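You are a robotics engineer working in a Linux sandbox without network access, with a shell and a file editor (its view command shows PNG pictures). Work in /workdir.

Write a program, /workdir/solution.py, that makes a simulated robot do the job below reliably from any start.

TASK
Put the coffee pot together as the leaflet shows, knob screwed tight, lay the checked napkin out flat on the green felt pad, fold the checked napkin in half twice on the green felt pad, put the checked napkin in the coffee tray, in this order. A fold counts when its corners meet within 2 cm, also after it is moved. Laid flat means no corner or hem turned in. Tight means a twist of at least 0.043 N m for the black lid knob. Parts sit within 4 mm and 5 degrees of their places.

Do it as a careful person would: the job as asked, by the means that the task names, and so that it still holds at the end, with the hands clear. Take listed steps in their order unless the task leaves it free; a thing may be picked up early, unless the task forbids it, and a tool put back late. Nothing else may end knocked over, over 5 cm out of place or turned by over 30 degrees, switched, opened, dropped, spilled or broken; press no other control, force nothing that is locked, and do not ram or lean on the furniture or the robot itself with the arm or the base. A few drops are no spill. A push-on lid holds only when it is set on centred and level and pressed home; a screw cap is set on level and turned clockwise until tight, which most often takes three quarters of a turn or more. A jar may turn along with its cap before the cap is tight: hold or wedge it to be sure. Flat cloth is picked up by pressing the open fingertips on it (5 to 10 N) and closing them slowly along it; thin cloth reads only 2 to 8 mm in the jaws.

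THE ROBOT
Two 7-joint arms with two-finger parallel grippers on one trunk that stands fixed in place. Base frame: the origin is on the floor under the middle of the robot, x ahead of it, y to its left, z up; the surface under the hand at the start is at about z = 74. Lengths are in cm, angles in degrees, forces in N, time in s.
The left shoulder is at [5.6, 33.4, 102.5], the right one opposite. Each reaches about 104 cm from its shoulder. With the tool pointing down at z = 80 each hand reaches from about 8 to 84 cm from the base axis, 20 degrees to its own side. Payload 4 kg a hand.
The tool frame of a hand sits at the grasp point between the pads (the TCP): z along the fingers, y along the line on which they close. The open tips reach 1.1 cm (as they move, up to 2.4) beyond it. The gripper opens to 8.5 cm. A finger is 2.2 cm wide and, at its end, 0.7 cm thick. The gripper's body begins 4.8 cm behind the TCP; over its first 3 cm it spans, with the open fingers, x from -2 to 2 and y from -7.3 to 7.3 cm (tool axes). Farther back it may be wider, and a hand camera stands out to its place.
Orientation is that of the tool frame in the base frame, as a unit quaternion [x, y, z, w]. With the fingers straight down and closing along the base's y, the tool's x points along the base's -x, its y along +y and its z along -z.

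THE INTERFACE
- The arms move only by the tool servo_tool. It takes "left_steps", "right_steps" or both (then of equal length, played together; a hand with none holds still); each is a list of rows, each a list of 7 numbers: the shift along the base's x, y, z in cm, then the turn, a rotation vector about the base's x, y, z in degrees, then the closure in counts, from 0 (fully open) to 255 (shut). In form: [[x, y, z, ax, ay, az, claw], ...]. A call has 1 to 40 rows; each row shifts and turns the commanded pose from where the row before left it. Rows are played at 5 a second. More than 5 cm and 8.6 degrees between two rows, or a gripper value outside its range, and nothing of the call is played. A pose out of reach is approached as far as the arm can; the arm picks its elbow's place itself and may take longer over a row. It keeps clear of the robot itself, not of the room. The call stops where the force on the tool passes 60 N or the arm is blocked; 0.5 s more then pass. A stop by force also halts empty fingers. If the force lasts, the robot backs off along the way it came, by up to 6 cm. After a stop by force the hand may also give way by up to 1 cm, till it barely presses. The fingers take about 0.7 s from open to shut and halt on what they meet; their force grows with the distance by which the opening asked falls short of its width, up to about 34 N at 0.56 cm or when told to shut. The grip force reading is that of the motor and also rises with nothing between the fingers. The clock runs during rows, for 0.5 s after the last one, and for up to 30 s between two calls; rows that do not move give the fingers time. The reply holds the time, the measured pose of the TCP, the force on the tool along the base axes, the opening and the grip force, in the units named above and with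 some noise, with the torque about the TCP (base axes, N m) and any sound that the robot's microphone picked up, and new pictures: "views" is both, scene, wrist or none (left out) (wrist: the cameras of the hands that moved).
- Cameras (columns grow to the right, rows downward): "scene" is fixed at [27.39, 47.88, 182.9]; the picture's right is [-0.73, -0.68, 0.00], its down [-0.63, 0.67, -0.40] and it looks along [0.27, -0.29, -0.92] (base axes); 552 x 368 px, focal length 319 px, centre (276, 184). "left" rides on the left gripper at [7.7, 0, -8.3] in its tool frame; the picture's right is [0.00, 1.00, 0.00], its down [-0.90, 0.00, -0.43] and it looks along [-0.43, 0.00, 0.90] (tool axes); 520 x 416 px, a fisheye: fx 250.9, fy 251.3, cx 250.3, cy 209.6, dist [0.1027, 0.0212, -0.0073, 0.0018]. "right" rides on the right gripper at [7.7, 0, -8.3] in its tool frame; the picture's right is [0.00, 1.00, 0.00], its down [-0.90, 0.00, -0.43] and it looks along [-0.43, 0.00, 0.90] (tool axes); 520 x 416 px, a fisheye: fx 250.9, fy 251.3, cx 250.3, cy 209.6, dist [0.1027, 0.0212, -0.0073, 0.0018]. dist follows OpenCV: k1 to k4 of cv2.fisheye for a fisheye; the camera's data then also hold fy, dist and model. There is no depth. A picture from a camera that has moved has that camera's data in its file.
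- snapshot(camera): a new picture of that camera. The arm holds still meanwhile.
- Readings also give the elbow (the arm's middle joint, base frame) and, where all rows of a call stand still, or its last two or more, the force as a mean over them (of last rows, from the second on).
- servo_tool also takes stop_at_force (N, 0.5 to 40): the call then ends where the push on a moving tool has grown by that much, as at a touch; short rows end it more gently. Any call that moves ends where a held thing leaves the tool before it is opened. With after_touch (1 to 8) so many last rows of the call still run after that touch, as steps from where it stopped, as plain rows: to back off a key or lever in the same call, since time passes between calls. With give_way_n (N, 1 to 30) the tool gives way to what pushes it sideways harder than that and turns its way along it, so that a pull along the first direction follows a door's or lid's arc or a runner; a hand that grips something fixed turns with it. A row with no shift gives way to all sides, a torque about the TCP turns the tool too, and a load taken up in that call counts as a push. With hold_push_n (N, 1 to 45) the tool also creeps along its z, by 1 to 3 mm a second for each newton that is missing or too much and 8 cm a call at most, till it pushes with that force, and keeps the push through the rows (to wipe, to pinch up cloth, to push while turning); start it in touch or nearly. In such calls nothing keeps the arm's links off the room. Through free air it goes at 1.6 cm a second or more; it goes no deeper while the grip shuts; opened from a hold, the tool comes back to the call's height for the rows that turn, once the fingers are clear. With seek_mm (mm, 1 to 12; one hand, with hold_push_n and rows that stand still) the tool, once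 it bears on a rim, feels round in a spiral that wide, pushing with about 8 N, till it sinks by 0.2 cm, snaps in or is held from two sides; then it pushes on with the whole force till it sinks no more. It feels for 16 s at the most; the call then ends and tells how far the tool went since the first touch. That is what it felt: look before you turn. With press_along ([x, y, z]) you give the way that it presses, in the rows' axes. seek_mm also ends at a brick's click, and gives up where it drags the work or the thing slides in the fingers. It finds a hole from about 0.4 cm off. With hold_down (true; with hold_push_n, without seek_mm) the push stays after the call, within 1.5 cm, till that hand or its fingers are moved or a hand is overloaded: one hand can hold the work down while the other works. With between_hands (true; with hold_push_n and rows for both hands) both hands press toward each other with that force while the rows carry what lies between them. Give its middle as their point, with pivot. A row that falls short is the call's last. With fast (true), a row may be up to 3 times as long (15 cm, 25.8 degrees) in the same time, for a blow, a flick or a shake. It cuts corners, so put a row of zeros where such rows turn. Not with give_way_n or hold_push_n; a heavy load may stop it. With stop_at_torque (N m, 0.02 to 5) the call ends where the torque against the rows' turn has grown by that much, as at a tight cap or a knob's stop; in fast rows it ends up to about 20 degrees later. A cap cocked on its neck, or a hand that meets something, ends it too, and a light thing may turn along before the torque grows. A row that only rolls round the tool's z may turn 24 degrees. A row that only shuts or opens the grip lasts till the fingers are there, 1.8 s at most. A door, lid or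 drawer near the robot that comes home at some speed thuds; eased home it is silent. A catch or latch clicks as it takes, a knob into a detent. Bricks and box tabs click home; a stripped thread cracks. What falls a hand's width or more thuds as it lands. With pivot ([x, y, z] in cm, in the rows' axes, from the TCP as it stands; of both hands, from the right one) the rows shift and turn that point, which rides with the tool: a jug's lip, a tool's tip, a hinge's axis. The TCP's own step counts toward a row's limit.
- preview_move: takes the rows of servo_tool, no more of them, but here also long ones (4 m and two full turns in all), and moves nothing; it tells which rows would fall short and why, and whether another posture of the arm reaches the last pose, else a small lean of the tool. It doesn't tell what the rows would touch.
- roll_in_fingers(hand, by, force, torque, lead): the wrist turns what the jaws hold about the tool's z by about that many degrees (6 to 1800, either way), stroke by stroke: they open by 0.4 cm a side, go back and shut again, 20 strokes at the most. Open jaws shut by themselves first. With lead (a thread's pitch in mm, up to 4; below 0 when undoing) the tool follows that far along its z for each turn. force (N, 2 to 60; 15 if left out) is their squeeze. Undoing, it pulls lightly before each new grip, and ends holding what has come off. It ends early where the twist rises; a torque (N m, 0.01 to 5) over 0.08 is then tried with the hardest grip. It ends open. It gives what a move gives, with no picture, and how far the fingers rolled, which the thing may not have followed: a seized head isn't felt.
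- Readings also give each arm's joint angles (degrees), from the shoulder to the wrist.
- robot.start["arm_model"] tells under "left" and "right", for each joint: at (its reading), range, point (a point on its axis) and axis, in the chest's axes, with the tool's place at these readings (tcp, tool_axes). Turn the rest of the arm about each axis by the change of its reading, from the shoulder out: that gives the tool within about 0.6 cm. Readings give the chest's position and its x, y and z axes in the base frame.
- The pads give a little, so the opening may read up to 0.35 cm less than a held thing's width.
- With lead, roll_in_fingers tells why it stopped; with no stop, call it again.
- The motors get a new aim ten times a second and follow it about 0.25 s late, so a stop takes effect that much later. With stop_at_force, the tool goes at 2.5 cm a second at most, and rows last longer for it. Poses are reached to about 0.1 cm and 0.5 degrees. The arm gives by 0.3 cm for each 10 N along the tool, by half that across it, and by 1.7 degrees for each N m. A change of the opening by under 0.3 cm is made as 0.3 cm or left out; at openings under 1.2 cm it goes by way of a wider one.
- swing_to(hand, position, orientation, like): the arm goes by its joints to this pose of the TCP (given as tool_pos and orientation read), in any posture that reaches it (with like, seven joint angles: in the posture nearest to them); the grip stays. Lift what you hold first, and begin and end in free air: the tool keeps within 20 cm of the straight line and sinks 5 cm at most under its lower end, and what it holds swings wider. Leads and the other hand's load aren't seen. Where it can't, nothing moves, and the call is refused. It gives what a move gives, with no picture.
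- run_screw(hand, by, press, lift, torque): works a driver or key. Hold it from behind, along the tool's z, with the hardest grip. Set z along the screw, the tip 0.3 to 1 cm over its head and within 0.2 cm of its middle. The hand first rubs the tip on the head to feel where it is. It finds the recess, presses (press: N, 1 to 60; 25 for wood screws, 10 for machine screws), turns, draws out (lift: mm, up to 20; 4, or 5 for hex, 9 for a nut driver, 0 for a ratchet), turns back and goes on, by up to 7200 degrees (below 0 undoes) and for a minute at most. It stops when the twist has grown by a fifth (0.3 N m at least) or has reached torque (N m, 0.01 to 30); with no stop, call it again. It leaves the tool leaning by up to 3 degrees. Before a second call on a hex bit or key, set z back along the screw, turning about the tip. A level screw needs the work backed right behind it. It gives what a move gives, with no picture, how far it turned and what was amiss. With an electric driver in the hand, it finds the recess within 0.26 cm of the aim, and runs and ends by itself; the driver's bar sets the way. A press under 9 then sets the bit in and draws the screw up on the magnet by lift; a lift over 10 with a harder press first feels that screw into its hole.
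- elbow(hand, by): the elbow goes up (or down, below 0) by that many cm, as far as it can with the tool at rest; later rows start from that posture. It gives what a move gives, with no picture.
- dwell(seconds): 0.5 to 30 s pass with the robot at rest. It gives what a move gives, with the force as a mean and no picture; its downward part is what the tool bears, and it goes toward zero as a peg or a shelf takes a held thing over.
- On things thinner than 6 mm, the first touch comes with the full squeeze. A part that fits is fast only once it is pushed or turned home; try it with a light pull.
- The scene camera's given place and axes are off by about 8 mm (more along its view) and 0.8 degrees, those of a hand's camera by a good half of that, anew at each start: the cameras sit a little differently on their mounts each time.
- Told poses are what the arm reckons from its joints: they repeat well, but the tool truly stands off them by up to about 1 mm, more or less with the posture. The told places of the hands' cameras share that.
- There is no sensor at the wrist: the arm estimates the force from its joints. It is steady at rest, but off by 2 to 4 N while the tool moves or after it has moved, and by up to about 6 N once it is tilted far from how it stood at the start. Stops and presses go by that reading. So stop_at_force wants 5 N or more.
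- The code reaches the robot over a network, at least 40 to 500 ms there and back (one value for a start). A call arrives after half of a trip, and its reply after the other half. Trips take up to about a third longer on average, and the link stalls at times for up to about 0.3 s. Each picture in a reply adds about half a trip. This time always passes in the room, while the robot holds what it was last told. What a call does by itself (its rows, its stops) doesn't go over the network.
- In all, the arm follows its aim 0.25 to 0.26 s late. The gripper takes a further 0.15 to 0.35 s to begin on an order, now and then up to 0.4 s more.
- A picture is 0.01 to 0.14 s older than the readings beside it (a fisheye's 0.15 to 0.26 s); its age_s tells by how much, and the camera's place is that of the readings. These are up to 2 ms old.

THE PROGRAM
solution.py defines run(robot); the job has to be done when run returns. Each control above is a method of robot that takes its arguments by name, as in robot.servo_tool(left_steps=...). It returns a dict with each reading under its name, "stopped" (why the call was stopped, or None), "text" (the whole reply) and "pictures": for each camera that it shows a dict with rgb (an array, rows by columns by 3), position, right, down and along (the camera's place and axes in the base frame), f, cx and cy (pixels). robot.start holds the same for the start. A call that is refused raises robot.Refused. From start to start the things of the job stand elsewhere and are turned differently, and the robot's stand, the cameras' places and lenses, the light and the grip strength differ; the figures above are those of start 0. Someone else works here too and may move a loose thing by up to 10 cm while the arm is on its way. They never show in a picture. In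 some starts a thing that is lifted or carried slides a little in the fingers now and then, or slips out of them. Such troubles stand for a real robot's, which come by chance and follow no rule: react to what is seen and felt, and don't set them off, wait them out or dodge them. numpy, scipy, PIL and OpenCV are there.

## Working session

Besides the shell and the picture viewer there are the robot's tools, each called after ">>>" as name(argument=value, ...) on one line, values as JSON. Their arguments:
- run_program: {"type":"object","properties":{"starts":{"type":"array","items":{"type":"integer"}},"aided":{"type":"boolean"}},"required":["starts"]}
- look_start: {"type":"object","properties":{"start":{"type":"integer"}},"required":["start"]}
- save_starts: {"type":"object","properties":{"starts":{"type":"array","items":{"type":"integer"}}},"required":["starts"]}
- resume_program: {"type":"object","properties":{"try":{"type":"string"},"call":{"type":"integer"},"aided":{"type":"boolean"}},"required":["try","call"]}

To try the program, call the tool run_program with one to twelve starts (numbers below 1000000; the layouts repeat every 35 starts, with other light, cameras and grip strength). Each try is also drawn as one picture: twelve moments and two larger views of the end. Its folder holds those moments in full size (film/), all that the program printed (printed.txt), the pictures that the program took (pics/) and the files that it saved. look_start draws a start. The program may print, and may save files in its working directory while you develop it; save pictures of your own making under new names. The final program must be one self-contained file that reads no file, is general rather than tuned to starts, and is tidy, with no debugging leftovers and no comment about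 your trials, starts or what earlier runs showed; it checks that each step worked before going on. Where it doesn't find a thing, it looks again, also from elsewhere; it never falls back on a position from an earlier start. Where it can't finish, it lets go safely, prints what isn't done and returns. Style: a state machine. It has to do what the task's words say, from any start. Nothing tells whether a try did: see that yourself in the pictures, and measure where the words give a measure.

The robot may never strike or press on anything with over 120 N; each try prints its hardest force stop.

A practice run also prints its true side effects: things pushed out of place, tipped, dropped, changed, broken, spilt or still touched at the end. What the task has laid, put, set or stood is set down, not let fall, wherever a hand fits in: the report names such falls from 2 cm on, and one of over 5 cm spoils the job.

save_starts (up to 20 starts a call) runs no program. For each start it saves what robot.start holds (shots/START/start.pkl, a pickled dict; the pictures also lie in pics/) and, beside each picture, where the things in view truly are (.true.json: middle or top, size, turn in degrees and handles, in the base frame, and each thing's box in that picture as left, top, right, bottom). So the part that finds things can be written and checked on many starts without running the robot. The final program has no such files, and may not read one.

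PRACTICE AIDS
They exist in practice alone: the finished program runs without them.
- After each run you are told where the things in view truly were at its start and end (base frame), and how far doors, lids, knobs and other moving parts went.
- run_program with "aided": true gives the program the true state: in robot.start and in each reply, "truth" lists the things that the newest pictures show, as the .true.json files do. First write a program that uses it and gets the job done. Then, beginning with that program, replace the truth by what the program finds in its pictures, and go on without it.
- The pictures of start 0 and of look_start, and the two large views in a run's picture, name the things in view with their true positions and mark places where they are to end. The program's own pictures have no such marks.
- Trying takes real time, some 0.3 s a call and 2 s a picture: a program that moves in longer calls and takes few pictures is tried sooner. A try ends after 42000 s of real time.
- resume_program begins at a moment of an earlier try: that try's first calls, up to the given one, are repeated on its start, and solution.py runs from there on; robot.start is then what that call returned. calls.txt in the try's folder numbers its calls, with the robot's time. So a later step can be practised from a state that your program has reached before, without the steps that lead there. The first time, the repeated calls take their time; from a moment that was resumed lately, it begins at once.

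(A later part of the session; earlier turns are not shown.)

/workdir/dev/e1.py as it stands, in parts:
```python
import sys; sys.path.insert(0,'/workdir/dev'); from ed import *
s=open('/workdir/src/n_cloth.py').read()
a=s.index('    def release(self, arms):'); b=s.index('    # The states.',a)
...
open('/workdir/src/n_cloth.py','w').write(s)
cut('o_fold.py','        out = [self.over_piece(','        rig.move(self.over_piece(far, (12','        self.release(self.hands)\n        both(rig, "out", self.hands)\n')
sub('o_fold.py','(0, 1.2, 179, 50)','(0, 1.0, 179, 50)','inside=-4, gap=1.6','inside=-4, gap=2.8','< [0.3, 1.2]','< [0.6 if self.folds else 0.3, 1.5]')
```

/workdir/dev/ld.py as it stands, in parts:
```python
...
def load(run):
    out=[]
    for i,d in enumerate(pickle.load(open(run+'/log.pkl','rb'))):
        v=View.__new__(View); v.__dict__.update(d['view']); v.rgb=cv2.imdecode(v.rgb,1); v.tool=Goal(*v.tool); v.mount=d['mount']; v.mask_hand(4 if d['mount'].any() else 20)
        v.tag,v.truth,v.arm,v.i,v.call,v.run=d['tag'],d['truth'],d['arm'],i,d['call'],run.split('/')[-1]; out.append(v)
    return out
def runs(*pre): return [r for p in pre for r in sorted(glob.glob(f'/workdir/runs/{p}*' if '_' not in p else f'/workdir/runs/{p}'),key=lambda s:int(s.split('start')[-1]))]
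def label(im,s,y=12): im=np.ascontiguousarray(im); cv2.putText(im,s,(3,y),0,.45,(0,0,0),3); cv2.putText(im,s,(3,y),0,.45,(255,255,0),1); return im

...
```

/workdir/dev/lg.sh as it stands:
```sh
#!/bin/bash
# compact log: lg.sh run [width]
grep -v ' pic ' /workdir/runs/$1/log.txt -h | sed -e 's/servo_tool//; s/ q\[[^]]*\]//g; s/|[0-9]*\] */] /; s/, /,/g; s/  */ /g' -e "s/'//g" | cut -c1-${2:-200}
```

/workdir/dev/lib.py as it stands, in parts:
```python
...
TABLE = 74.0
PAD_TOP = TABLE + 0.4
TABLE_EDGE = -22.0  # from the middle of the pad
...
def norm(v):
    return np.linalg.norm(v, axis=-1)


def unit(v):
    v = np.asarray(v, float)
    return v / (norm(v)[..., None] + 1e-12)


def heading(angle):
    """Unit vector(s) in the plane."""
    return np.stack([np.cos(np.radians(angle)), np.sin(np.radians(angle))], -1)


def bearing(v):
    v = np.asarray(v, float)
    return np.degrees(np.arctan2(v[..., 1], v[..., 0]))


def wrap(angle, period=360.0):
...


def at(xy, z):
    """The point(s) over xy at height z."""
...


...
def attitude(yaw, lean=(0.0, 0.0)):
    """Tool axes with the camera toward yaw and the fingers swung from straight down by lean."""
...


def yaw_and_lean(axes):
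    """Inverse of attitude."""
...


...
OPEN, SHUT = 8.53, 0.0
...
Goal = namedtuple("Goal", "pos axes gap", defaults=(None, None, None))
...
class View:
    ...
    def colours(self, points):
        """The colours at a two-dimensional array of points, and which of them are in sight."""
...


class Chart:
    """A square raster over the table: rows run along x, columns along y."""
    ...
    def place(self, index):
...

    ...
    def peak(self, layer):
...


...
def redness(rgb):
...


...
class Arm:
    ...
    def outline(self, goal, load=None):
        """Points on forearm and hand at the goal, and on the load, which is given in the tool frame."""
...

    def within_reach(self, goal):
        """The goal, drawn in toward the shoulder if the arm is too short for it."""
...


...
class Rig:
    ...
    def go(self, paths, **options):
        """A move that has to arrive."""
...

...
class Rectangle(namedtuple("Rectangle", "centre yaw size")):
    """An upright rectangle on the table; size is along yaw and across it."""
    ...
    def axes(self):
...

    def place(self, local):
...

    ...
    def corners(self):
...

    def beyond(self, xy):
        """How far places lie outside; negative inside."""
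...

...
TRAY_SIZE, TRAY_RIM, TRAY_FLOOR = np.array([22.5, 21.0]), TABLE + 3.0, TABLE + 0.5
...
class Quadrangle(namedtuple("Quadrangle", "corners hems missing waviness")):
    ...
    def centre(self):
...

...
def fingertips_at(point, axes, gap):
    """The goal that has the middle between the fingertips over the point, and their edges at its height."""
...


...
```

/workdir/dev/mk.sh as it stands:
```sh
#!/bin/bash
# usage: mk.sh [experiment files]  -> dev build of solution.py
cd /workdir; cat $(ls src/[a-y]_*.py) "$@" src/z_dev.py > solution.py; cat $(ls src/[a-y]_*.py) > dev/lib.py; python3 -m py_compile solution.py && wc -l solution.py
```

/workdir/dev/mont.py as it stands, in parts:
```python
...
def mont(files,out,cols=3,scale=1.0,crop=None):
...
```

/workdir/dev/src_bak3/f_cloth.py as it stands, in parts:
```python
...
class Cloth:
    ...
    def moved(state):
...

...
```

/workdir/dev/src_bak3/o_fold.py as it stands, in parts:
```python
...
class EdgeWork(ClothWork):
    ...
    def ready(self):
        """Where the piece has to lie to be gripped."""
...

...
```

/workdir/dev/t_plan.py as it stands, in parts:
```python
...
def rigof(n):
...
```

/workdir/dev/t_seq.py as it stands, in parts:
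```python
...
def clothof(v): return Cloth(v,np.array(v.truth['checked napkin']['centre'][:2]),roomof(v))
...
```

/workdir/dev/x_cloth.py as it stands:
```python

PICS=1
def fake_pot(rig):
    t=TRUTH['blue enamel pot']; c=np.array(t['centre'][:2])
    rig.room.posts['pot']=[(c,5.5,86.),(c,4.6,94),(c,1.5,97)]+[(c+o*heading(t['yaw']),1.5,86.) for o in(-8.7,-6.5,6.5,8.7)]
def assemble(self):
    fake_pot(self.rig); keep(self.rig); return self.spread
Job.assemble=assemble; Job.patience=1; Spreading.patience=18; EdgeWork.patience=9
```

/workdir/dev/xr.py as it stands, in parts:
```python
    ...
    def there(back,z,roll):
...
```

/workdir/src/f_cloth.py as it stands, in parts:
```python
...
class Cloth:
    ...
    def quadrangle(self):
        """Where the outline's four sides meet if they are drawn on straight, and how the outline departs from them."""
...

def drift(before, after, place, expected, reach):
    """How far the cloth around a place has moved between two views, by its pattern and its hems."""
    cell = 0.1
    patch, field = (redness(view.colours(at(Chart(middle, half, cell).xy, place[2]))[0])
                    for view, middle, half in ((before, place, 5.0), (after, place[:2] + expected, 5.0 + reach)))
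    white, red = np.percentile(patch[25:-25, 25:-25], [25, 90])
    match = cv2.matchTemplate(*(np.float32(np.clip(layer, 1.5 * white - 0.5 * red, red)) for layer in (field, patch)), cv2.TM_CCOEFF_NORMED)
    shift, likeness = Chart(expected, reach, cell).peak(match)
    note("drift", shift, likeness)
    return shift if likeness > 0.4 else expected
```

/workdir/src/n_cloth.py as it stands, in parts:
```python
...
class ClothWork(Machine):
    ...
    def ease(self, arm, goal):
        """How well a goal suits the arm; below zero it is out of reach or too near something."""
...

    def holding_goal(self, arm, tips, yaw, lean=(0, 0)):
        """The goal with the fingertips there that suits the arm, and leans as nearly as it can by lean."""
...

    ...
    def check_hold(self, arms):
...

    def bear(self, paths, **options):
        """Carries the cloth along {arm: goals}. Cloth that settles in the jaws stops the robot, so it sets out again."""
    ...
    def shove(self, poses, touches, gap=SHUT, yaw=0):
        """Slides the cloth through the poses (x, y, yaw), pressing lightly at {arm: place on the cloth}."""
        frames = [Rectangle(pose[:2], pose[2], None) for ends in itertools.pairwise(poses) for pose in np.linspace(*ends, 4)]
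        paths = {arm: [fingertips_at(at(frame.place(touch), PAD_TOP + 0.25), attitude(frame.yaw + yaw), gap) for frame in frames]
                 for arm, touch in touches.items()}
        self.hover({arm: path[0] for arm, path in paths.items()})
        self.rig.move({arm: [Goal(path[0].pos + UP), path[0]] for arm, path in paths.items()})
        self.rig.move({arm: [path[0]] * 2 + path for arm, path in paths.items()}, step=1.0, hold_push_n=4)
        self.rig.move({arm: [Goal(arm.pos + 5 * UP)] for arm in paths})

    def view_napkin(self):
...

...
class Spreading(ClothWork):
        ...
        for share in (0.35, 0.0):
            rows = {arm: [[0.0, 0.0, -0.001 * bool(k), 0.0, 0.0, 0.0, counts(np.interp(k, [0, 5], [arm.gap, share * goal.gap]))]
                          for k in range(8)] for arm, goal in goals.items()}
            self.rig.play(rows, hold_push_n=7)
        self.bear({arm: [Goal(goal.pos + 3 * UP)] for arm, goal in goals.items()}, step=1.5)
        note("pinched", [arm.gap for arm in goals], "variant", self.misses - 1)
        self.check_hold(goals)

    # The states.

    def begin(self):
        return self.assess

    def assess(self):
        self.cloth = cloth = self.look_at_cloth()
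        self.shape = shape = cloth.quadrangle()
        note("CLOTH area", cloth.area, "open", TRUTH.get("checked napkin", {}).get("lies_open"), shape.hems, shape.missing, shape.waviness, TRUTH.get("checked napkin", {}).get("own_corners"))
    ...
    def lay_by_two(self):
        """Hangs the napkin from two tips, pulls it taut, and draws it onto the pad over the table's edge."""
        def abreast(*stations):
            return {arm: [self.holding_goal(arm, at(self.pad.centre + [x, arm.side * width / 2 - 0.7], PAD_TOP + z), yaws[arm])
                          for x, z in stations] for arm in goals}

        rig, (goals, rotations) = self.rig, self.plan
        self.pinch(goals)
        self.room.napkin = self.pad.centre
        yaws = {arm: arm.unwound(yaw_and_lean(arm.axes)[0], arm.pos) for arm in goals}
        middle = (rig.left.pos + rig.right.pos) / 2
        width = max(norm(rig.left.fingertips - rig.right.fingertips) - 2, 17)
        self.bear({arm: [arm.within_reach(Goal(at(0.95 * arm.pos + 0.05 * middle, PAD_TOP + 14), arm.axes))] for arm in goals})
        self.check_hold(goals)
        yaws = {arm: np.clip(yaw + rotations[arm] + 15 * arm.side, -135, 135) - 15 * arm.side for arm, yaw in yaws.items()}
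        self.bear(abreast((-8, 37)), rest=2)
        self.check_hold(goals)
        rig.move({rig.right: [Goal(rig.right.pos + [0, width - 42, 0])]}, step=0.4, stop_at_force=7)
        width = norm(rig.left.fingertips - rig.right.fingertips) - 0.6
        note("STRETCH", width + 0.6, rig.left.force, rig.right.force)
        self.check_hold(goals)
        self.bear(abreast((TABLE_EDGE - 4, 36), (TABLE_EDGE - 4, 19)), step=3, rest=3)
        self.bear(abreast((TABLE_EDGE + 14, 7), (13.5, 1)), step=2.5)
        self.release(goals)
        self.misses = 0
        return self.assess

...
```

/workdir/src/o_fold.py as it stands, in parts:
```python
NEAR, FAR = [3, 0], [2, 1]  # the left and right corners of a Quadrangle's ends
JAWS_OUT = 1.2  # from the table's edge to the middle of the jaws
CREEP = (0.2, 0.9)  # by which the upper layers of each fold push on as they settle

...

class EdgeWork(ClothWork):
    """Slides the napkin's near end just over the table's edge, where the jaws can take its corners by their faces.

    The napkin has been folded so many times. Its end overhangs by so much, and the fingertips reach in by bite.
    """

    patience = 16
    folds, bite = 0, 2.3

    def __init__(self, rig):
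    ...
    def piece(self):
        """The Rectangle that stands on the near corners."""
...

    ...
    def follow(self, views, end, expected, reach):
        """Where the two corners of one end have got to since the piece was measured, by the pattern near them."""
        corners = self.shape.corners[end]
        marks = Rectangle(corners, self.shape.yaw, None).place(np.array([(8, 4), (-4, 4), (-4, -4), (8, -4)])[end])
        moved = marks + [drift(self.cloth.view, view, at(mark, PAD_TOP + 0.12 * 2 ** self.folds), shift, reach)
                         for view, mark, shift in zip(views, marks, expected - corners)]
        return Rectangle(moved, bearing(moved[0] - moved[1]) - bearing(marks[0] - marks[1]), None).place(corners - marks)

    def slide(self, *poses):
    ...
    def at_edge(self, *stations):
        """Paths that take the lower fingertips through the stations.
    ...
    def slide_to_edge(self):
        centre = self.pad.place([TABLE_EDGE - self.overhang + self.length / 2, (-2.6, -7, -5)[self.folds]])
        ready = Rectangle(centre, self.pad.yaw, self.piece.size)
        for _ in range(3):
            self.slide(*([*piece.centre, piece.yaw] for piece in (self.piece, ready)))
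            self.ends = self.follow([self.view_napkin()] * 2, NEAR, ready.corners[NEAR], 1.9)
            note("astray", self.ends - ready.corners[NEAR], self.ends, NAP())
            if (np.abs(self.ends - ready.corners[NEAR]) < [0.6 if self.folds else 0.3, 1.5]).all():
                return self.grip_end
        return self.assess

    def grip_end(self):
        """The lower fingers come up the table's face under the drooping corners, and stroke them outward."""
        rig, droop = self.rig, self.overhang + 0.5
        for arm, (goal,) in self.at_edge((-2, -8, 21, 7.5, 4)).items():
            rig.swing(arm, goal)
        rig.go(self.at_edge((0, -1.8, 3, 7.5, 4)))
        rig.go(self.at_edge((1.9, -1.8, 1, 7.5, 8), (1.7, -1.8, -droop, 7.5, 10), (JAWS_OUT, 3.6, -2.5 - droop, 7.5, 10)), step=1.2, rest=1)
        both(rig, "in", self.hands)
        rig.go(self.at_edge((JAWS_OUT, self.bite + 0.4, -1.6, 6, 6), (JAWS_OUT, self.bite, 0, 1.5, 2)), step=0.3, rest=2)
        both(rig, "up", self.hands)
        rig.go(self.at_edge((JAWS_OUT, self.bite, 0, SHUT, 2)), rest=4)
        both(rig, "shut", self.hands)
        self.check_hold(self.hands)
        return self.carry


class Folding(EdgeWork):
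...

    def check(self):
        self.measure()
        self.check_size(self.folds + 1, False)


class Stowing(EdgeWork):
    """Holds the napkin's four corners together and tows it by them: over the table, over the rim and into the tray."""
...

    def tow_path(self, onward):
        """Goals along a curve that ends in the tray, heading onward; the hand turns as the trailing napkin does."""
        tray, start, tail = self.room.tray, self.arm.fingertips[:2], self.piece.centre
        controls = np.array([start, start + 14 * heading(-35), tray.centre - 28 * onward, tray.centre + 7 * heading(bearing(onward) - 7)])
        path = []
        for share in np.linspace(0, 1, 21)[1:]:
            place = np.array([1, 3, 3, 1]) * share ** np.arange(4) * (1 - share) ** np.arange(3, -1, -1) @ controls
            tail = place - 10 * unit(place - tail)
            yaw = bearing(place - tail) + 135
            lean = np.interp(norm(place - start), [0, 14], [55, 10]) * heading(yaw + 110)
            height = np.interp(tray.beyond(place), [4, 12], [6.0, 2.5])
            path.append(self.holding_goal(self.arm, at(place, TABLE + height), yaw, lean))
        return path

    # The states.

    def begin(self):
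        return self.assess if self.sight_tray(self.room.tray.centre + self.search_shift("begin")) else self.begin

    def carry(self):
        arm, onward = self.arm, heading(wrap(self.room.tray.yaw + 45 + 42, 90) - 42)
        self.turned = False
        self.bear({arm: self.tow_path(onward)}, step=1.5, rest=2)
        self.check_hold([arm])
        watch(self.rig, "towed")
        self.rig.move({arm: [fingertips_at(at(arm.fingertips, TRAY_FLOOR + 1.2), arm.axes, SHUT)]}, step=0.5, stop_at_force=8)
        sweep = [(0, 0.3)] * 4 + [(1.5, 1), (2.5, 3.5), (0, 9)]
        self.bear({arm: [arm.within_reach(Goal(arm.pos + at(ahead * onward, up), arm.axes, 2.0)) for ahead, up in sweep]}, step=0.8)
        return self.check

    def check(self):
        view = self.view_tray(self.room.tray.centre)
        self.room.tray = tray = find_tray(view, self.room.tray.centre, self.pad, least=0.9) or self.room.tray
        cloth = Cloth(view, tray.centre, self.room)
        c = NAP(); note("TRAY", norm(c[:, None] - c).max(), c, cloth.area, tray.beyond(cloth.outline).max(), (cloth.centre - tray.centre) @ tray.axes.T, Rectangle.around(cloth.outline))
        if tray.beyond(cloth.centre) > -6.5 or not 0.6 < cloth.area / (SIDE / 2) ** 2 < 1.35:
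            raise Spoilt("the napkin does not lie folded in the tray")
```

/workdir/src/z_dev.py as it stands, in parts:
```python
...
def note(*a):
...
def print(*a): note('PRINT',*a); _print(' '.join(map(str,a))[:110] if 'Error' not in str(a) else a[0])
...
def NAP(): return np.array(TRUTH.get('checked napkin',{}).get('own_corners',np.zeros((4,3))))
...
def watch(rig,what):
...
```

View /workdir/dev/o.png

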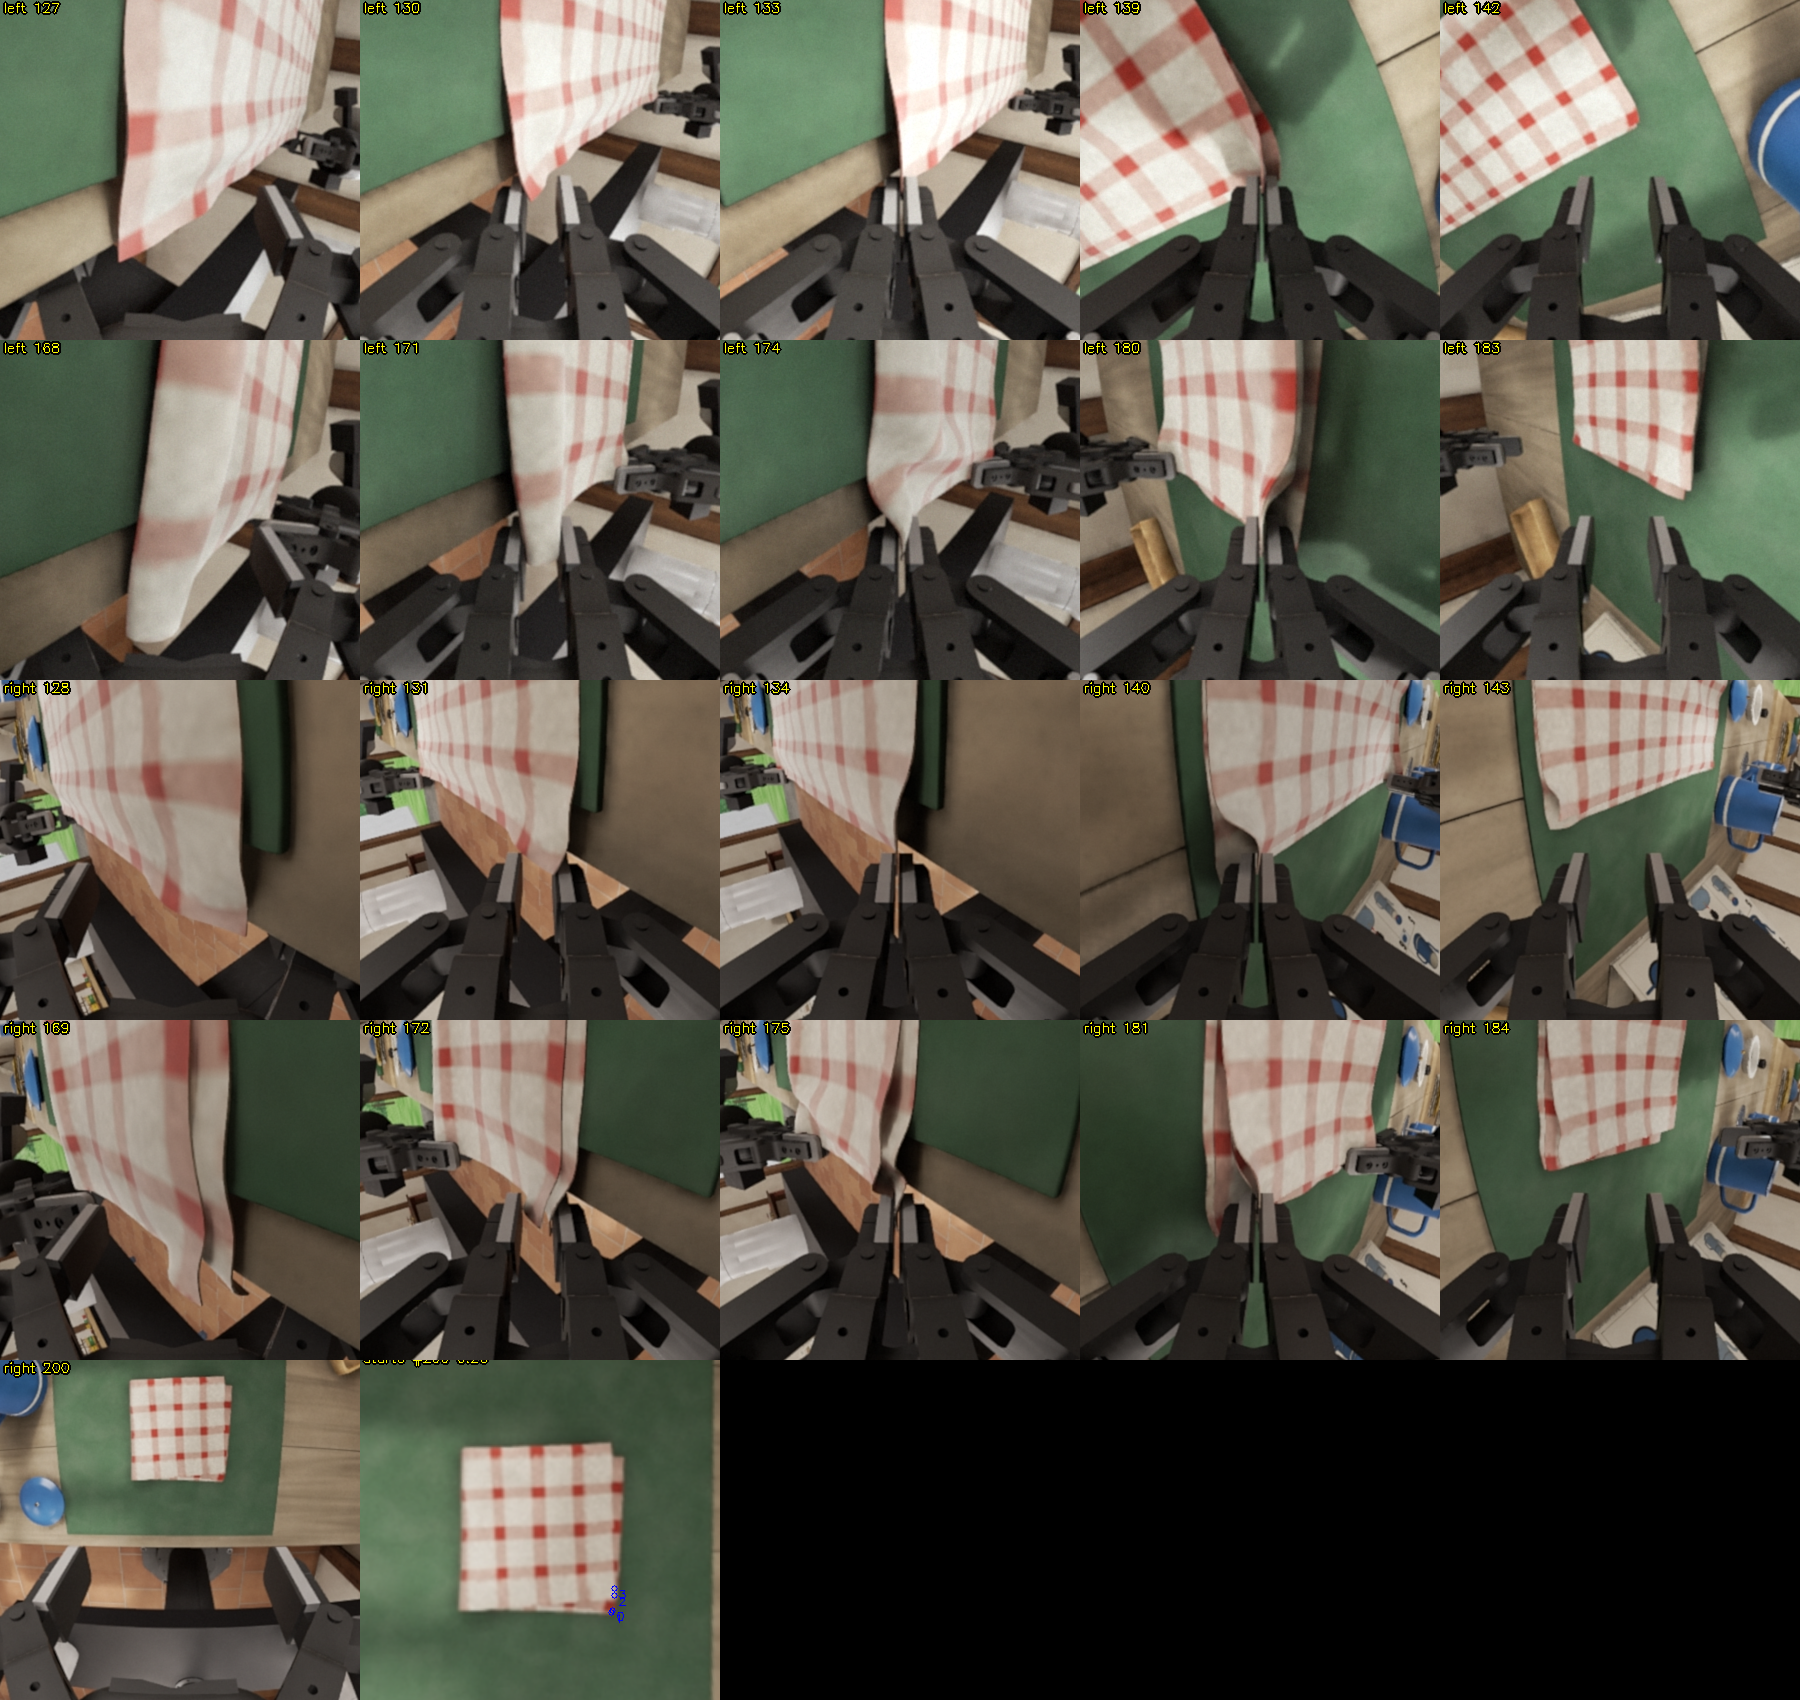

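```bash
cd /workdir; cp -r src dev/src_bak4; cat dev/t_plan.py | head -20; python3 - <<'E'
import re,glob,numpy as np
# pinch result against force bias ; slide forces
R=[]
for f in glob.glob('/workdir/runs/0[67][46]_start*/log.txt'):
    L=[l for l in open(f) if ' pic ' not in l]
    for k,l in enumerate(L):
        if '] pinched' in l:
            g=eval(re.findall(r'pinched (\[.*?\])',l)[0]); j=k
            while 'hold_push' not in L[j]: j-=1
            while 'hold_push' in L[j]: j-=1
            F=[eval(x)[2] for x in re.findall(r'F(\[.*?\])',L[j])]; F2=[eval(x)[2] for x in re.findall(r'F(\[.*?\])',L[j+1])]
            R+=[(a,b,c) for a,b,c in zip(g,F,F2)]
R=np.array(R); m=R[:,0]<.05
print(len(R),m.sum(),'miss',R[m,1:].tolist()); print(np.percentile(R[~m,1],[5,25,50,75,95]))
E
for s in 1 7; do dev/lg.sh 074_start$s 200 | grep -B1 'hold_push_n: 4'; done
```

```text
from ld import *
import pickle,json
class FR:
    def __init__(s,n): s.start=pickle.load(open(f'/workdir/shots/{n}/start.pkl','rb'))
def rigof(n):
    rig=Rig(FR(n)); T={}
    for f in glob.glob(f'/workdir/shots/{n}/pics/*.true.json'):
        j=json.load(open(f)); j=j['things'] if isinstance(j,dict) else j
        for a in j: T[a['name']]=a
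    r=rig.room; r.pad=Rectangle(np.array(T['green felt pad']['top'][:2]),0,np.array([39,38.5])); t=T['coffee tray']; r.tray=Rectangle(np.array(t.get('top',t.get('centre'))[:2]),t['yaw'],TRAY_SIZE)
    t=T.get('blue enamel pot') or dict(centre=r.pad.centre+[7,25],yaw=0); c=np.array(t['centre'][:2])
    r.posts['pot']=[(c,5.5,86.),(c,4.6,94),(c,1.5,97)]+[(c+o*heading(t['yaw']),1.5,86.) for o in(-8.7,-6.5,6.5,8.7)]
    return rig
if __name__=='__main__':
  for n in range(0,20,2):
    rig=rigof(n); M=ClothWork(rig); L,R=rig.arms; p=rig.room.pad.centre
    near,far=p+[-14,-16.6],p+[1.6,-16.6]
    W=Nip(far+1.5*heading(135),225,6.2,0,(-2,)); out=[]
    for nip in (Nip(near+2*heading(45),135,6),Nip(near+[1.5,2.5],90,3.5),Nip(near+[1,1.6],0,4)):
        g=M.pinch_goals({L:nip,R:W}); out.append(g and ([np.round(np.r_[yaw_and_lean(x.axes)]).astype(int).tolist() for x in g.values()],round(float(M.apart(g)),1)))
209 25 miss [[1.8, 6.6], [6.5, 7.5], [5.5, 7.3], [4.3, 6.2], [2.7, 4.6], [4.0, 7.4], [2.3, 7.1], [8.2, 7.6], [1.9, 6.4], [2.6, 6.2], [3.8, 6.9], [7.5, 9.1], [7.3, 7.0], [2.5, 6.4], [5.1, 9.4], [1.1, 7.1], [1.5, 6.0], [0.1, 7.1], [0.9, 7.6], [1.9, 7.0], [0.9, 7.1], [2.7, 7.9], [1.2, 7.5], [3.9, 7.9], [4.0, 7.6]]
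[-0.285  1.6    2.85   4.4    7.64 ]
[302] #106 |l [50.11,23.61,77.0] F[0.3,-3.1,2.5] T0.18 g0.0 E32 |r [50.17,3.73,76.95] F[0.7,1.2,0.0] T0.05 g0.0 E-15 
[306] #107 {hold_push_n: 4} |l [42.49,22.73,76.92] F[2.3,-0.5,4.1] T0.11 g0.0 E31 |r [42.61,2.78,76.91] F[4.4,1.1,5.3] T0.15 g0.0 E-15 
--
[375] #141 |r [49.31,13.83,75.77] F[1.1,1.6,0.5] T0.16 g8.48 E-8 
[384] #142 {hold_push_n: 4} |r [57.44,13.22,75.83] F[1.0,0.7,2.1] T0.2 g8.17 E-6 
[385] #143 {hold_push_n: 4} |r [57.44,13.23,75.82] F[2.0,-0.7,5.1] T0.06 g8.19 E-6 
--
[396] #148 |r [57.15,14.02,75.74] F[1.3,1.7,1.0] T0.03 g8.44 E-5 
[399] #149 {hold_push_n: 4} |r [50.54,8.28,75.69] F[1.8,1.5,3.2] T0.15 g8.48 E-7 
--
[472] #184 |r [46.98,9.15,75.87] F[2.3,2.0,1.0] T0.14 g8.36 E-14 
[481] #185 {hold_push_n: 4} |r [57.43,13.41,75.83] F[0.0,2.0,2.7] T0.12 g8.36 E-9 
[483] #186 {hold_push_n: 4} |r [57.52,13.25,75.85] F[1.7,0.7,4.7] T0.11 g8.36 E-9 
--
[491] #191 |r [57.23,13.24,75.87] F[3.0,0.4,2.6] T0.19 g8.36 E-8 
[496] #192 {hold_push_n: 4} |r [42.07,10.37,75.84] F[2.5,2.7,2.2] T0.2 g8.36 E-10 
[356] #116 |l [51.5,23.91,76.98] F[1.0,0.1,-1.5] T0.14 g0.0 E31 |r [50.85,3.97,77.0] F[-2.2,-0.4,4.2] T0.06 g0.0 E-14 
[359] #117 {hold_push_n: 4} |l [42.79,22.68,76.9] F[2.4,1.5,4.4] T0.14 g0.0 E29 |r [42.39,2.65,76.84] F[-2.7,1.8,2.5] T0.02 g0.0 E-14 
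--
[374] #124 |l [42.5,22.68,77.01] F[1.2,0.4,-0.8] T0.3 g0.0 E29 |r [41.09,2.68,76.99] F[0.0,1.3,3.3] T0.24 g0.0 E-14 
[376] #125 {hold_push_n: 4} |l [42.59,22.66,76.91] F[-0.1,0.6,3.5] T0.25 g0.0 E29 |r [42.39,2.75,76.89] F[-3.5,2.5,2.6] T0.06 g0.0 E-14 
--
[391] #132 |l [42.48,22.57,77.02] F[1.5,0.3,-1.1] T0.12 g0.0 E29 |r [41.09,2.67,76.98] F[-2.3,1.4,3.9] T0.02 g0.0 E-14 
[392] #133 {hold_push_n: 4} |l [42.47,22.64,76.91] F[2.6,-0.1,2.7] T0.14 g0.0 E29 |r [42.38,2.69,76.87] F[-2.2,1.6,4.1] T0.0 g0.0 E-14 
--
[409] #142 |l [43.36,22.88,77.05] F[-0.3,0.2,0.2] T0.37 g0.0 E29 |r [44.76,2.95,76.99] F[-3.1,2.1,3.5] T-0.01 g0.0 E-14 
[412] #143 {hold_push_n: 4} |l [50.38,22.9,76.9] F[-0.7,3.2,4.9] T0.17 g0.0 E29 |r [51.79,2.96,76.83] F[-4.2,3.2,4.2] T-0.11 g0.0 E-15 
```

```bash
cd /workdir; cat > /tmp/e.py <<'E'
import sys; sys.path.insert(0,'/workdir/dev'); from ed import *
f='n_cloth.py'
sub(f,'step=1.0, hold_push_n=4)','step=1.0, hold_push_n=7)',
'''            return {arm: [self.holding_goal(arm, at(self.pad.centre + [x, arm.side * width / 2 - 0.7], PAD_TOP + z), yaws[arm])
''','''            middle = self.pad.centre + [0, min(14.7 - width / 2, -0.7)]
            return {arm: [self.holding_goal(arm, at(middle + [x, arm.side * width / 2], PAD_TOP + z), yaws[arm])
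''',
'''        middle = (rig.left.pos + rig.right.pos) / 2
''','''        between = (rig.left.pos + rig.right.pos) / 2
''','0.05 * middle','0.05 * between',
'width = norm(rig.left.fingertips - rig.right.fingertips) - 0.6','width = min(norm(rig.left.fingertips - rig.right.fingertips) - 0.6, 35)',
'abreast((TABLE_EDGE + 14, 7), (13.5, 1))','abreast((-8, 7), (3, 4), (8, 2.5), (13.5, 1))')
f='o_fold.py'
sub(f,'''            self.ends = self.follow([self.view_napkin()] * 2, NEAR, ready.corners[NEAR], 1.9)
''','''            views = [self.view_napkin()] * 2
            far = self.follow(views, FAR, ready.corners[FAR], 5)
            self.ends = self.follow(views, NEAR, carried(self.shape.corners[NEAR], self.shape.corners[FAR], far), 1.7)
''',
'''        return Rectangle(moved, bearing(moved[0] - moved[1]) - bearing(marks[0] - marks[1]), None).place(corners - marks)
''','''        return carried(corners, marks, moved)
''',
'''class EdgeWork(ClothWork):
''','''def carried(points, marks, moved):
    """Where two points go when the two marks that they belong to are moved."""
    return Rectangle(moved, bearing(moved[0] - moved[1]) - bearing(marks[0] - marks[1]), None).place(points - marks)


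class EdgeWork(ClothWork):
''',
'''(JAWS_OUT, self.bite, 0, 1.5, 2)), step=0.3, rest=2)''','''(JAWS_OUT, self.bite, 0, 2.2, 2)), step=0.3, rest=2)''',
'''        rig.go(self.at_edge((JAWS_OUT, self.bite, 0, SHUT, 2)), rest=4)
''','''        for arm, path in reversed(self.at_edge((JAWS_OUT, self.bite, 0, SHUT, 2)).items()):
            rig.go({arm: path}, step=0.6, rest=4)
''',
'CREEP = (0.2, 0.9)','CREEP = (0.2, 0.6)')
cut(f,'    def tow_path(','    # The states.','''    def tow_path(self, onward):
        """Goals that draw the napkin's middle along a curve to the tray's, where its diagonal has that bearing.

        The hand turns as the napkin does, and leans so that the held corners do not hang back over the rest.
        """
        arm, tray, start = self.arm, self.room.tray, self.piece.centre
        controls = np.array([start, start + 10 * heading(-50), tray.centre - 17 * heading(onward), tray.centre])
        shares = np.linspace(0, 1, 200)[:, None]
        curve = np.array([1, 3, 3, 1]) * shares ** np.arange(4) * (1 - shares) ** np.arange(3, -1, -1) @ controls
        ways = bearing(np.diff(curve, axis=0))
        middles, ways = np.r_[[start] * 3, curve[19::15]], np.r_[-110, -85, -60, ways[18::15]]
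        path = []
        for middle, way, drawn in zip(middles, ways, np.linspace(0.06, 1, len(ways))):
            tips = middle + np.interp(drawn, [0.7, 1], [9, 5.5]) * heading(way)
            yaw = min(way + 135, bearing(arm.outward(tips)) + 145)
            lean = np.interp(drawn, [0, 0.25], [55, 25]) * heading(yaw + np.interp(drawn, [0, 0.25], [90, 130]))
            path.append(self.holding_goal(arm, at(tips, TABLE + np.interp(tray.beyond(tips), [4, 12], [5.5, 2.5])), yaw, lean))
        return path, self.holding_goal(arm, at(tips, TRAY_FLOOR + 1), yaw, lean)

''')
cut(f,'        arm, onward = self.arm,','    def check(self):\n        view','''        arm, onward = self.arm, wrap(self.room.tray.yaw, 90) + 40
        self.turned = False
        path, low = self.tow_path(onward)
        self.bear({arm: path}, step=1.5, rest=2)
        self.check_hold([arm])
        watch(self.rig, "towed")
        self.bear({arm: [low]}, step=0.8)
        watch(self.rig, "low")
        outward = unit(heading(onward) + heading(yaw_and_lean(arm.axes)[0] - 90))
        sweep = [(0, 0.3)] * 4 + [(2.5, 0.3), (4, 3), (3, 9)]
        self.bear({arm: [arm.within_reach(Goal(arm.pos + at(ahead * outward, up), arm.axes, 2.0)) for ahead, up in sweep]}, step=0.8)
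        return self.check

''')
E
python3 /tmp/e.py; dev/mk.sh dev/x_cloth.py; cd dev; cat > t_tow.py <<'E'
from t_plan import *
ims=[]
for n in range(20):
    rig=rigof(n); S=Stowing(rig); p=rig.room.pad; arm=rig.right; t=rig.room.tray
    S.ends=p.place([[-24.2,2.8],[-24.2,-12.8]]); on=wrap(t.yaw,90)+40
    path,low=S.tow_path(on); yaw,lean=yaw_and_lean(low.axes)
    P=np.array([g.pos+2.4*g.axes[:,2] for g in path]); O=np.concatenate([arm.outline(g) for g in path])
    Ls=np.array([yaw_and_lean(g.axes)[1] for g in path+[low]])
    print(n,t.centre,round(on),'yaw',round(yaw),'out,in',np.round(lean@heading(yaw+np.array([90,180])).T),'ease %.1f %.1f'%(min(S.ease(arm,g) for g in path),S.ease(arm,low)),'ymin %.0f'%(O[:,1].min()-p.centre[1]),'jump %.0f'%norm(np.diff(Ls,axis=0)).max(),'out',[int(l@heading(yaw_and_lean(g.axes)[0]+90)) for l,g in zip(Ls,path)][::2])
    im=np.full((330,330,3),255,np.uint8); px=lambda q:(int(110-(q[1]-p.centre[1])*3.5),int(190-(q[0]-p.centre[0])*3.5))
    for r in(p,t): cv2.polylines(im,[np.array([px(q) for q in r.corners])],True,(0,120,0))
    for q,g in zip(P,path): cv2.circle(im,px(q),2,(255,0,0)); cv2.line(im,px(q),px(q-10*g.axes[:,2]),(0,0,255))
    ims.append(label(im,str(n)))
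mont(ims[:10],'o.png',5,1)
E
python3 t_tow.py
```

```text
1962 solution.py
0 [ 84.9 -15.4] 18 yaw 153 out,in [-15.  27.] ease 1.5 0.9 ymin -43 jump 27 out [47, 28, 19, 7, 7, -1, -12, -16]
1 [ 83.2 -15.6] 44 yaw 160 out,in [-3. 26.] ease 1.5 1.5 ymin -44 jump 27 out [47, 28, 19, 7, 7, 0, -11, 9]
2 [ 82.4 -24.2] 65 yaw 155 out,in [-3. 24.] ease 1.5 2.0 ymin -45 jump 29 out [47, 16, 19, 7, 7, -4, -2, 7]
3 [ 77.7 -37. ] 17 yaw 143 out,in [-5. 19.] ease 1.5 2.0 ymin -41 jump 27 out [47, 28, 19, 19, 19, 7, 7, 10]
4 [ 80.2 -31.1] 76 yaw 150 out,in [ 8. 19.] ease 1.4 1.9 ymin -40 jump 27 out [47, 28, 19, 19, 7, 5, -1, 12]
5 [ 89.7 -28.6] 62 yaw 151 out,in [-15.  26.] ease 1.4 1.1 ymin -47 jump 30 out [47, 28, 19, 7, -4, -10, -12, -15]
6 [ 82.  -27.7] 71 yaw 153 out,in [-4. 23.] ease 1.5 2.0 ymin -43 jump 27 out [47, 28, 19, 19, 7, 0, -1, 7]
7 [ 75.4 -18.1] 43 yaw 159 out,in [ 8. 21.] ease 1.5 1.6 ymin -44 jump 27 out [47, 28, 19, 19, 19, 10, -2, 14]
8 [ 87.5 -28.6] 12 yaw 147 out,in [-16.  23.] ease 1.5 1.6 ymin -40 jump 27 out [47, 28, 19, 19, 7, 8, 0, -16]
9 [ 76.8 -27.1] 38 yaw 152 out,in [ 8. 20.] ease 1.4 1.7 ymin -40 jump 27 out [47, 28, 19, 19, 19, 7, 8, 13]
10 [ 82.4 -24. ] 58 yaw 155 out,in [-3. 24.] ease 1.5 2.0 ymin -46 jump 29 out [47, 16, 19, 7, 7, 1, -2, 7]
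11 [ 88.7 -34.3] 73 yaw 148 out,in [-16.  24.] ease 1.5 1.5 ymin -40 jump 27 out [47, 28, 19, 19, 7, -3, -9, -16]
12 [ 85.5 -26. ] 37 yaw 152 out,in [-15.  27.] ease 1.5 1.0 ymin -40 jump 27 out [47, 28, 19, 19, 7, -1, -1, 7]
13 [ 74.3 -21.2] 37 yaw 157 out,in [ 8. 21.] ease 1.4 1.7 ymin -43 jump 27 out [47, 28, 19, 19, 19, 7, 7, 13]
14 [ 78.9 -39.7] 31 yaw 142 out,in [-5. 19.] ease 1.4 2.0 ymin -40 jump 27 out [47, 28, 19, 19, 19, 7, 8, 11]
15 [ 89.  -19.6] 31 yaw 155 out,in [-15.  29.] ease 1.5 0.6 ymin -40 jump 27 out [47, 28, 19, 19, 7, -2, -9, -15]
16 [ 84.9 -28.4] 35 yaw 150 out,in [-16.  26.] ease 1.5 1.2 ymin -41 jump 27 out [47, 28, 19, 19, 7, 0, -2, 6]
17 [ 74.8 -31.8] 46 yaw 149 out,in [ 8. 19.] ease 1.4 1.7 ymin -44 jump 27 out [47, 28, 19, 19, 19, 11, 7, 12]
18 [ 83.  -19.7] 15 yaw 149 out,in [-16.  25.] ease 1.5 1.3 ymin -45 jump 27 out [47, 28, 19, 19, 7, 0, -3, -6]
19 [ 83.3 -21.7] 68 yaw 157 out,in [-3. 25.] ease 1.5 2.0 ymin -44 jump 27 out [47, 28, 19, 19, 7, 0, -11, 8]
```

```bash
cd /workdir; cat > /tmp/e.py <<'E'
import sys; sys.path.insert(0,'/workdir/dev'); from ed import *
f='o_fold.py'
cut(f,'    def tow_path(','    # The states.','''    def towing_goal(self, tips, way, most):
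        """The goal for towing that way. The jaws lean ahead as far as they can, lest the held corners hang back over the rest."""
        yaw = min(way + 140, bearing(self.arm.outward(tips)) + 160)
        options = []
        for ahead, aside in sorted(itertools.product(range(most, -30, -5), range(0, 45, 5)), key=lambda lean: lean[1] / 4 - lean[0]):
            goal = fingertips_at(tips, attitude(yaw, ahead * heading(yaw + 90) - aside * heading(yaw)), SHUT)
            options.append((self.ease(self.arm, goal), goal))
            if options[-1][0] > 0.3:
                break
        return max(options, key=lambda option: option[0])[1]

    def tow_path(self, onward):
        """Goals that swing the napkin round and draw its middle along a curve to the tray's, heading onward there."""
        tray, start = self.room.tray, self.piece.centre
        controls = np.array([start, start + 10 * heading(-50), tray.centre - 22 * heading(onward), tray.centre])
        shares = np.linspace(0, 1, 200)[:, None]
        curve = np.array([1, 3, 3, 1]) * shares ** np.arange(4) * (1 - shares) ** np.arange(3, -1, -1) @ controls
        middles, ways = np.r_[[start] * 3, curve[19::15]], np.r_[-110, -85, -60, bearing(np.diff(curve, axis=0))[18::15]]
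        path = []
        for count, (middle, way) in enumerate(zip(middles, ways)):
            tips = middle + np.interp(count, [10, 15], [9, 5.5]) * heading(way)
            height = np.interp(tray.beyond(tips), [4, 12], [5.5, 2.5])
            path.append(self.towing_goal(at(tips, TABLE + height), way, max(50 - 5 * count, 20)))
        return path + [self.towing_goal(at(tips, TRAY_FLOOR + 1), onward, 20)]

''')
sub(f,'path, low = self.tow_path','*path, low = self.tow_path')
E
python3 /tmp/e.py; dev/mk.sh dev/x_cloth.py; cd dev; sed -i 's/    path,low=/    *path,low=/' t_tow.py; time python3 t_tow.py
```

```text
1968 solution.py
0 [ 84.9 -15.4] 18 yaw 158 out,in [-5. 30.] ease 0.3 0.8 ymin -44 jump 21 out [49, 39, 29, 19, 19, 4, 4, 4]
1 [ 83.2 -15.6] 44 yaw 175 out,in [10. 30.] ease 0.4 0.6 ymin -46 jump 22 out [49, 39, 29, 19, 19, 4, 9, 19]
2 [ 82.4 -24.2] 65 yaw 170 out,in [20. 25.] ease 0.4 0.6 ymin -46 jump 31 out [49, 39, 29, 19, 14, 4, 9, 19]
3 [ 77.7 -37. ] 17 yaw 157 out,in [20. 20.] ease 0.4 0.9 ymin -42 jump 21 out [49, 39, 29, 19, 19, 19, 19, 19]
4 [ 80.2 -31.1] 76 yaw 165 out,in [20. 20.] ease 0.3 1.1 ymin -42 jump 21 out [49, 39, 29, 19, 19, 9, 19, 19]
5 [ 89.7 -28.6] 62 yaw 166 out,in [ 5. 30.] ease 0.4 0.4 ymin -46 jump 35 out [49, 39, 29, 19, 9, -4, 0, 19]
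6 [ 82.  -27.7] 71 yaw 168 out,in [20. 25.] ease 0.5 0.8 ymin -45 jump 36 out [49, 39, 29, 19, 19, 4, 14, 19]
7 [ 75.4 -18.1] 43 yaw 174 out,in [20. 20.] ease 0.6 1.3 ymin -47 jump 35 out [49, 39, 29, 19, 19, 19, 19, 19]
8 [ 87.5 -28.6] 12 yaw 152 out,in [-5. 30.] ease 0.4 0.8 ymin -42 jump 22 out [49, 39, 29, 19, 19, 19, 14, 0]
9 [ 76.8 -27.1] 38 yaw 167 out,in [20. 20.] ease 0.3 1.3 ymin -42 jump 24 out [49, 39, 29, 19, 19, 19, 19, 19]
10 [ 82.4 -24. ] 58 yaw 170 out,in [20. 30.] ease 0.4 0.7 ymin -47 jump 21 out [49, 39, 29, 19, 14, 4, 9, 19]
11 [ 88.7 -34.3] 73 yaw 163 out,in [10. 30.] ease 0.3 1.0 ymin -42 jump 21 out [49, 39, 29, 19, 14, 4, 9, 19]
12 [ 85.5 -26. ] 37 yaw 167 out,in [10. 30.] ease 0.4 0.6 ymin -42 jump 21 out [49, 39, 29, 19, 19, 9, 14, 19]
13 [ 74.3 -21.2] 37 yaw 172 out,in [20. 15.] ease 0.6 1.5 ymin -49 jump 30 out [49, 39, 29, 19, 19, 19, 19, 19]
14 [ 78.9 -39.7] 31 yaw 157 out,in [20. 20.] ease 0.3 0.5 ymin -42 jump 21 out [49, 39, 29, 19, 19, 19, 19, 19]
15 [ 89.  -19.6] 31 yaw 170 out,in [-10.  30.] ease 0.6 0.6 ymin -42 jump 31 out [49, 39, 29, 19, 14, 9, 9, 9]
16 [ 84.9 -28.4] 35 yaw 165 out,in [10. 30.] ease 0.5 0.6 ymin -42 jump 23 out [49, 39, 29, 19, 19, 9, 14, 19]
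17 [ 74.8 -31.8] 46 yaw 164 out,in [20. 10.] ease 0.5 0.4 ymin -47 jump 21 out [49, 39, 29, 19, 19, 19, 19, 19]
18 [ 83.  -19.7] 15 yaw 155 out,in [ 5. 30.] ease 0.4 0.4 ymin -46 jump 26 out [49, 39, 29, 19, 19, 9, 4, 9]
19 [ 83.3 -21.7] 68 yaw 172 out,in [20. 30.] ease 0.4 0.6 ymin -44 jump 21 out [49, 39, 29, 19, 14, 4, 9, 19]
real	0m2.808s
user	0m2.815s
sys	0m0.067s
```

```bash
cd /workdir; cat > /tmp/e.py <<'E'
import sys; sys.path.insert(0,'/workdir/dev'); from ed import *
cut('f_cloth.py','def drift(',None,'''def find_again(before, after, place, expected, reach, turned=0.0):
    """Where the cloth around a place has got to in a later view, by its pattern and its hems, and how alike it looks."""
    cell, frame = 0.1, Rectangle(expected, turned, None)
    patch = redness(before.colours(at(Chart(place, 5.0, cell).xy, place[2]))[0])
    field = redness(after.colours(at(frame.place(Chart((0, 0), 5.0 + reach, cell).xy), place[2]))[0])
    white, red = np.percentile(patch[25:-25, 25:-25], [25, 90])
    layers = (np.float32(np.clip(layer, 1.5 * white - 0.5 * red, red)) for layer in (field, patch))
    shift, likeness = Chart((0, 0), reach, cell).peak(cv2.matchTemplate(*layers, cv2.TM_CCOEFF_NORMED))
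    if not turned: note("drift", shift, likeness)
    return frame.place(shift * (likeness > 0.4)), likeness
''')
f='o_fold.py'
sub(f,'''        moved = marks + [drift(self.cloth.view, view, at(mark, PAD_TOP + 0.12 * 2 ** self.folds), shift, reach)
                         for view, mark, shift in zip(views, marks, expected - corners)]
        return carried(corners, marks, moved)
''','''        moved = [find_again(self.cloth.view, view, at(mark, PAD_TOP + 0.12 * 2 ** self.folds), guess, reach)[0]
                 for view, mark, guess in zip(views, marks, carried(marks, corners, expected))]
        return carried(corners, marks, np.array(moved))
''','lean[1] / 4 - lean[0]','abs(lean[1] - 20) / 4 - lean[0]',
'at(tips, TRAY_FLOOR + 1), onward','at(tips + 1.5 * heading(onward), TRAY_FLOOR + 1), onward',
'''        c = NAP(); note("TRAY", ''','''        likeness = max(find_again(self.cloth.view, view, at(self.shape.centre, TRAY_FLOOR + 0.5), cloth.centre, 2.5, turned)[1]
                       for turned in range(120, 240, 2))
        c = NAP(); note("TRAY", likeness, ''')
E
python3 /tmp/e.py; dev/mk.sh dev/x_cloth.py; cd dev; cat > t_tc.py <<'E'
from t_seq import *
for r in runs(*sys.argv[1:]):
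    V=load(r)
    if 'view_tray<check' not in V[-1].tag: continue
    b=[v for v in V if 'look_at_cloth' in v.tag][-1]; c0=clothof(b); c1=clothof(V[-1])
    print(r[-12:],max((round(find_again(b,V[-1],at(c0.quadrangle().centre,75),c1.centre,2.5,t)[1],2),t) for t in range(40,260,2)),c1.area)
E
python3 t_tc.py 074 066
```

```text
1970 solution.py
s/074_start0 (0.65, 178) 238.27499999999998
s/074_start1 (0.95, 104) 229.67999999999998
s/074_start2 (0.94, 122) 232.4475
s/074_start3 (0.92, 172) 257.6925
s/074_start4 (0.69, 40) 227.295
s/074_start5 (0.92, 208) 224.23499999999999
/074_start44 (0.85, 184) 257.6925
/074_start45 (0.92, 118) 233.8425
/074_start47 (0.91, 98) 257.625
/074_start50 (0.41, 208) 197.1
s/066_start8 (0.89, 76) 258.3675
/066_start10 (0.94, 106) 242.2575
/066_start11 (0.91, 126) 247.36499999999998
/066_start14 (0.94, 84) 264.7575
/066_start17 (0.94, 92) 268.56
/066_start19 (0.71, 194) 219.6
```

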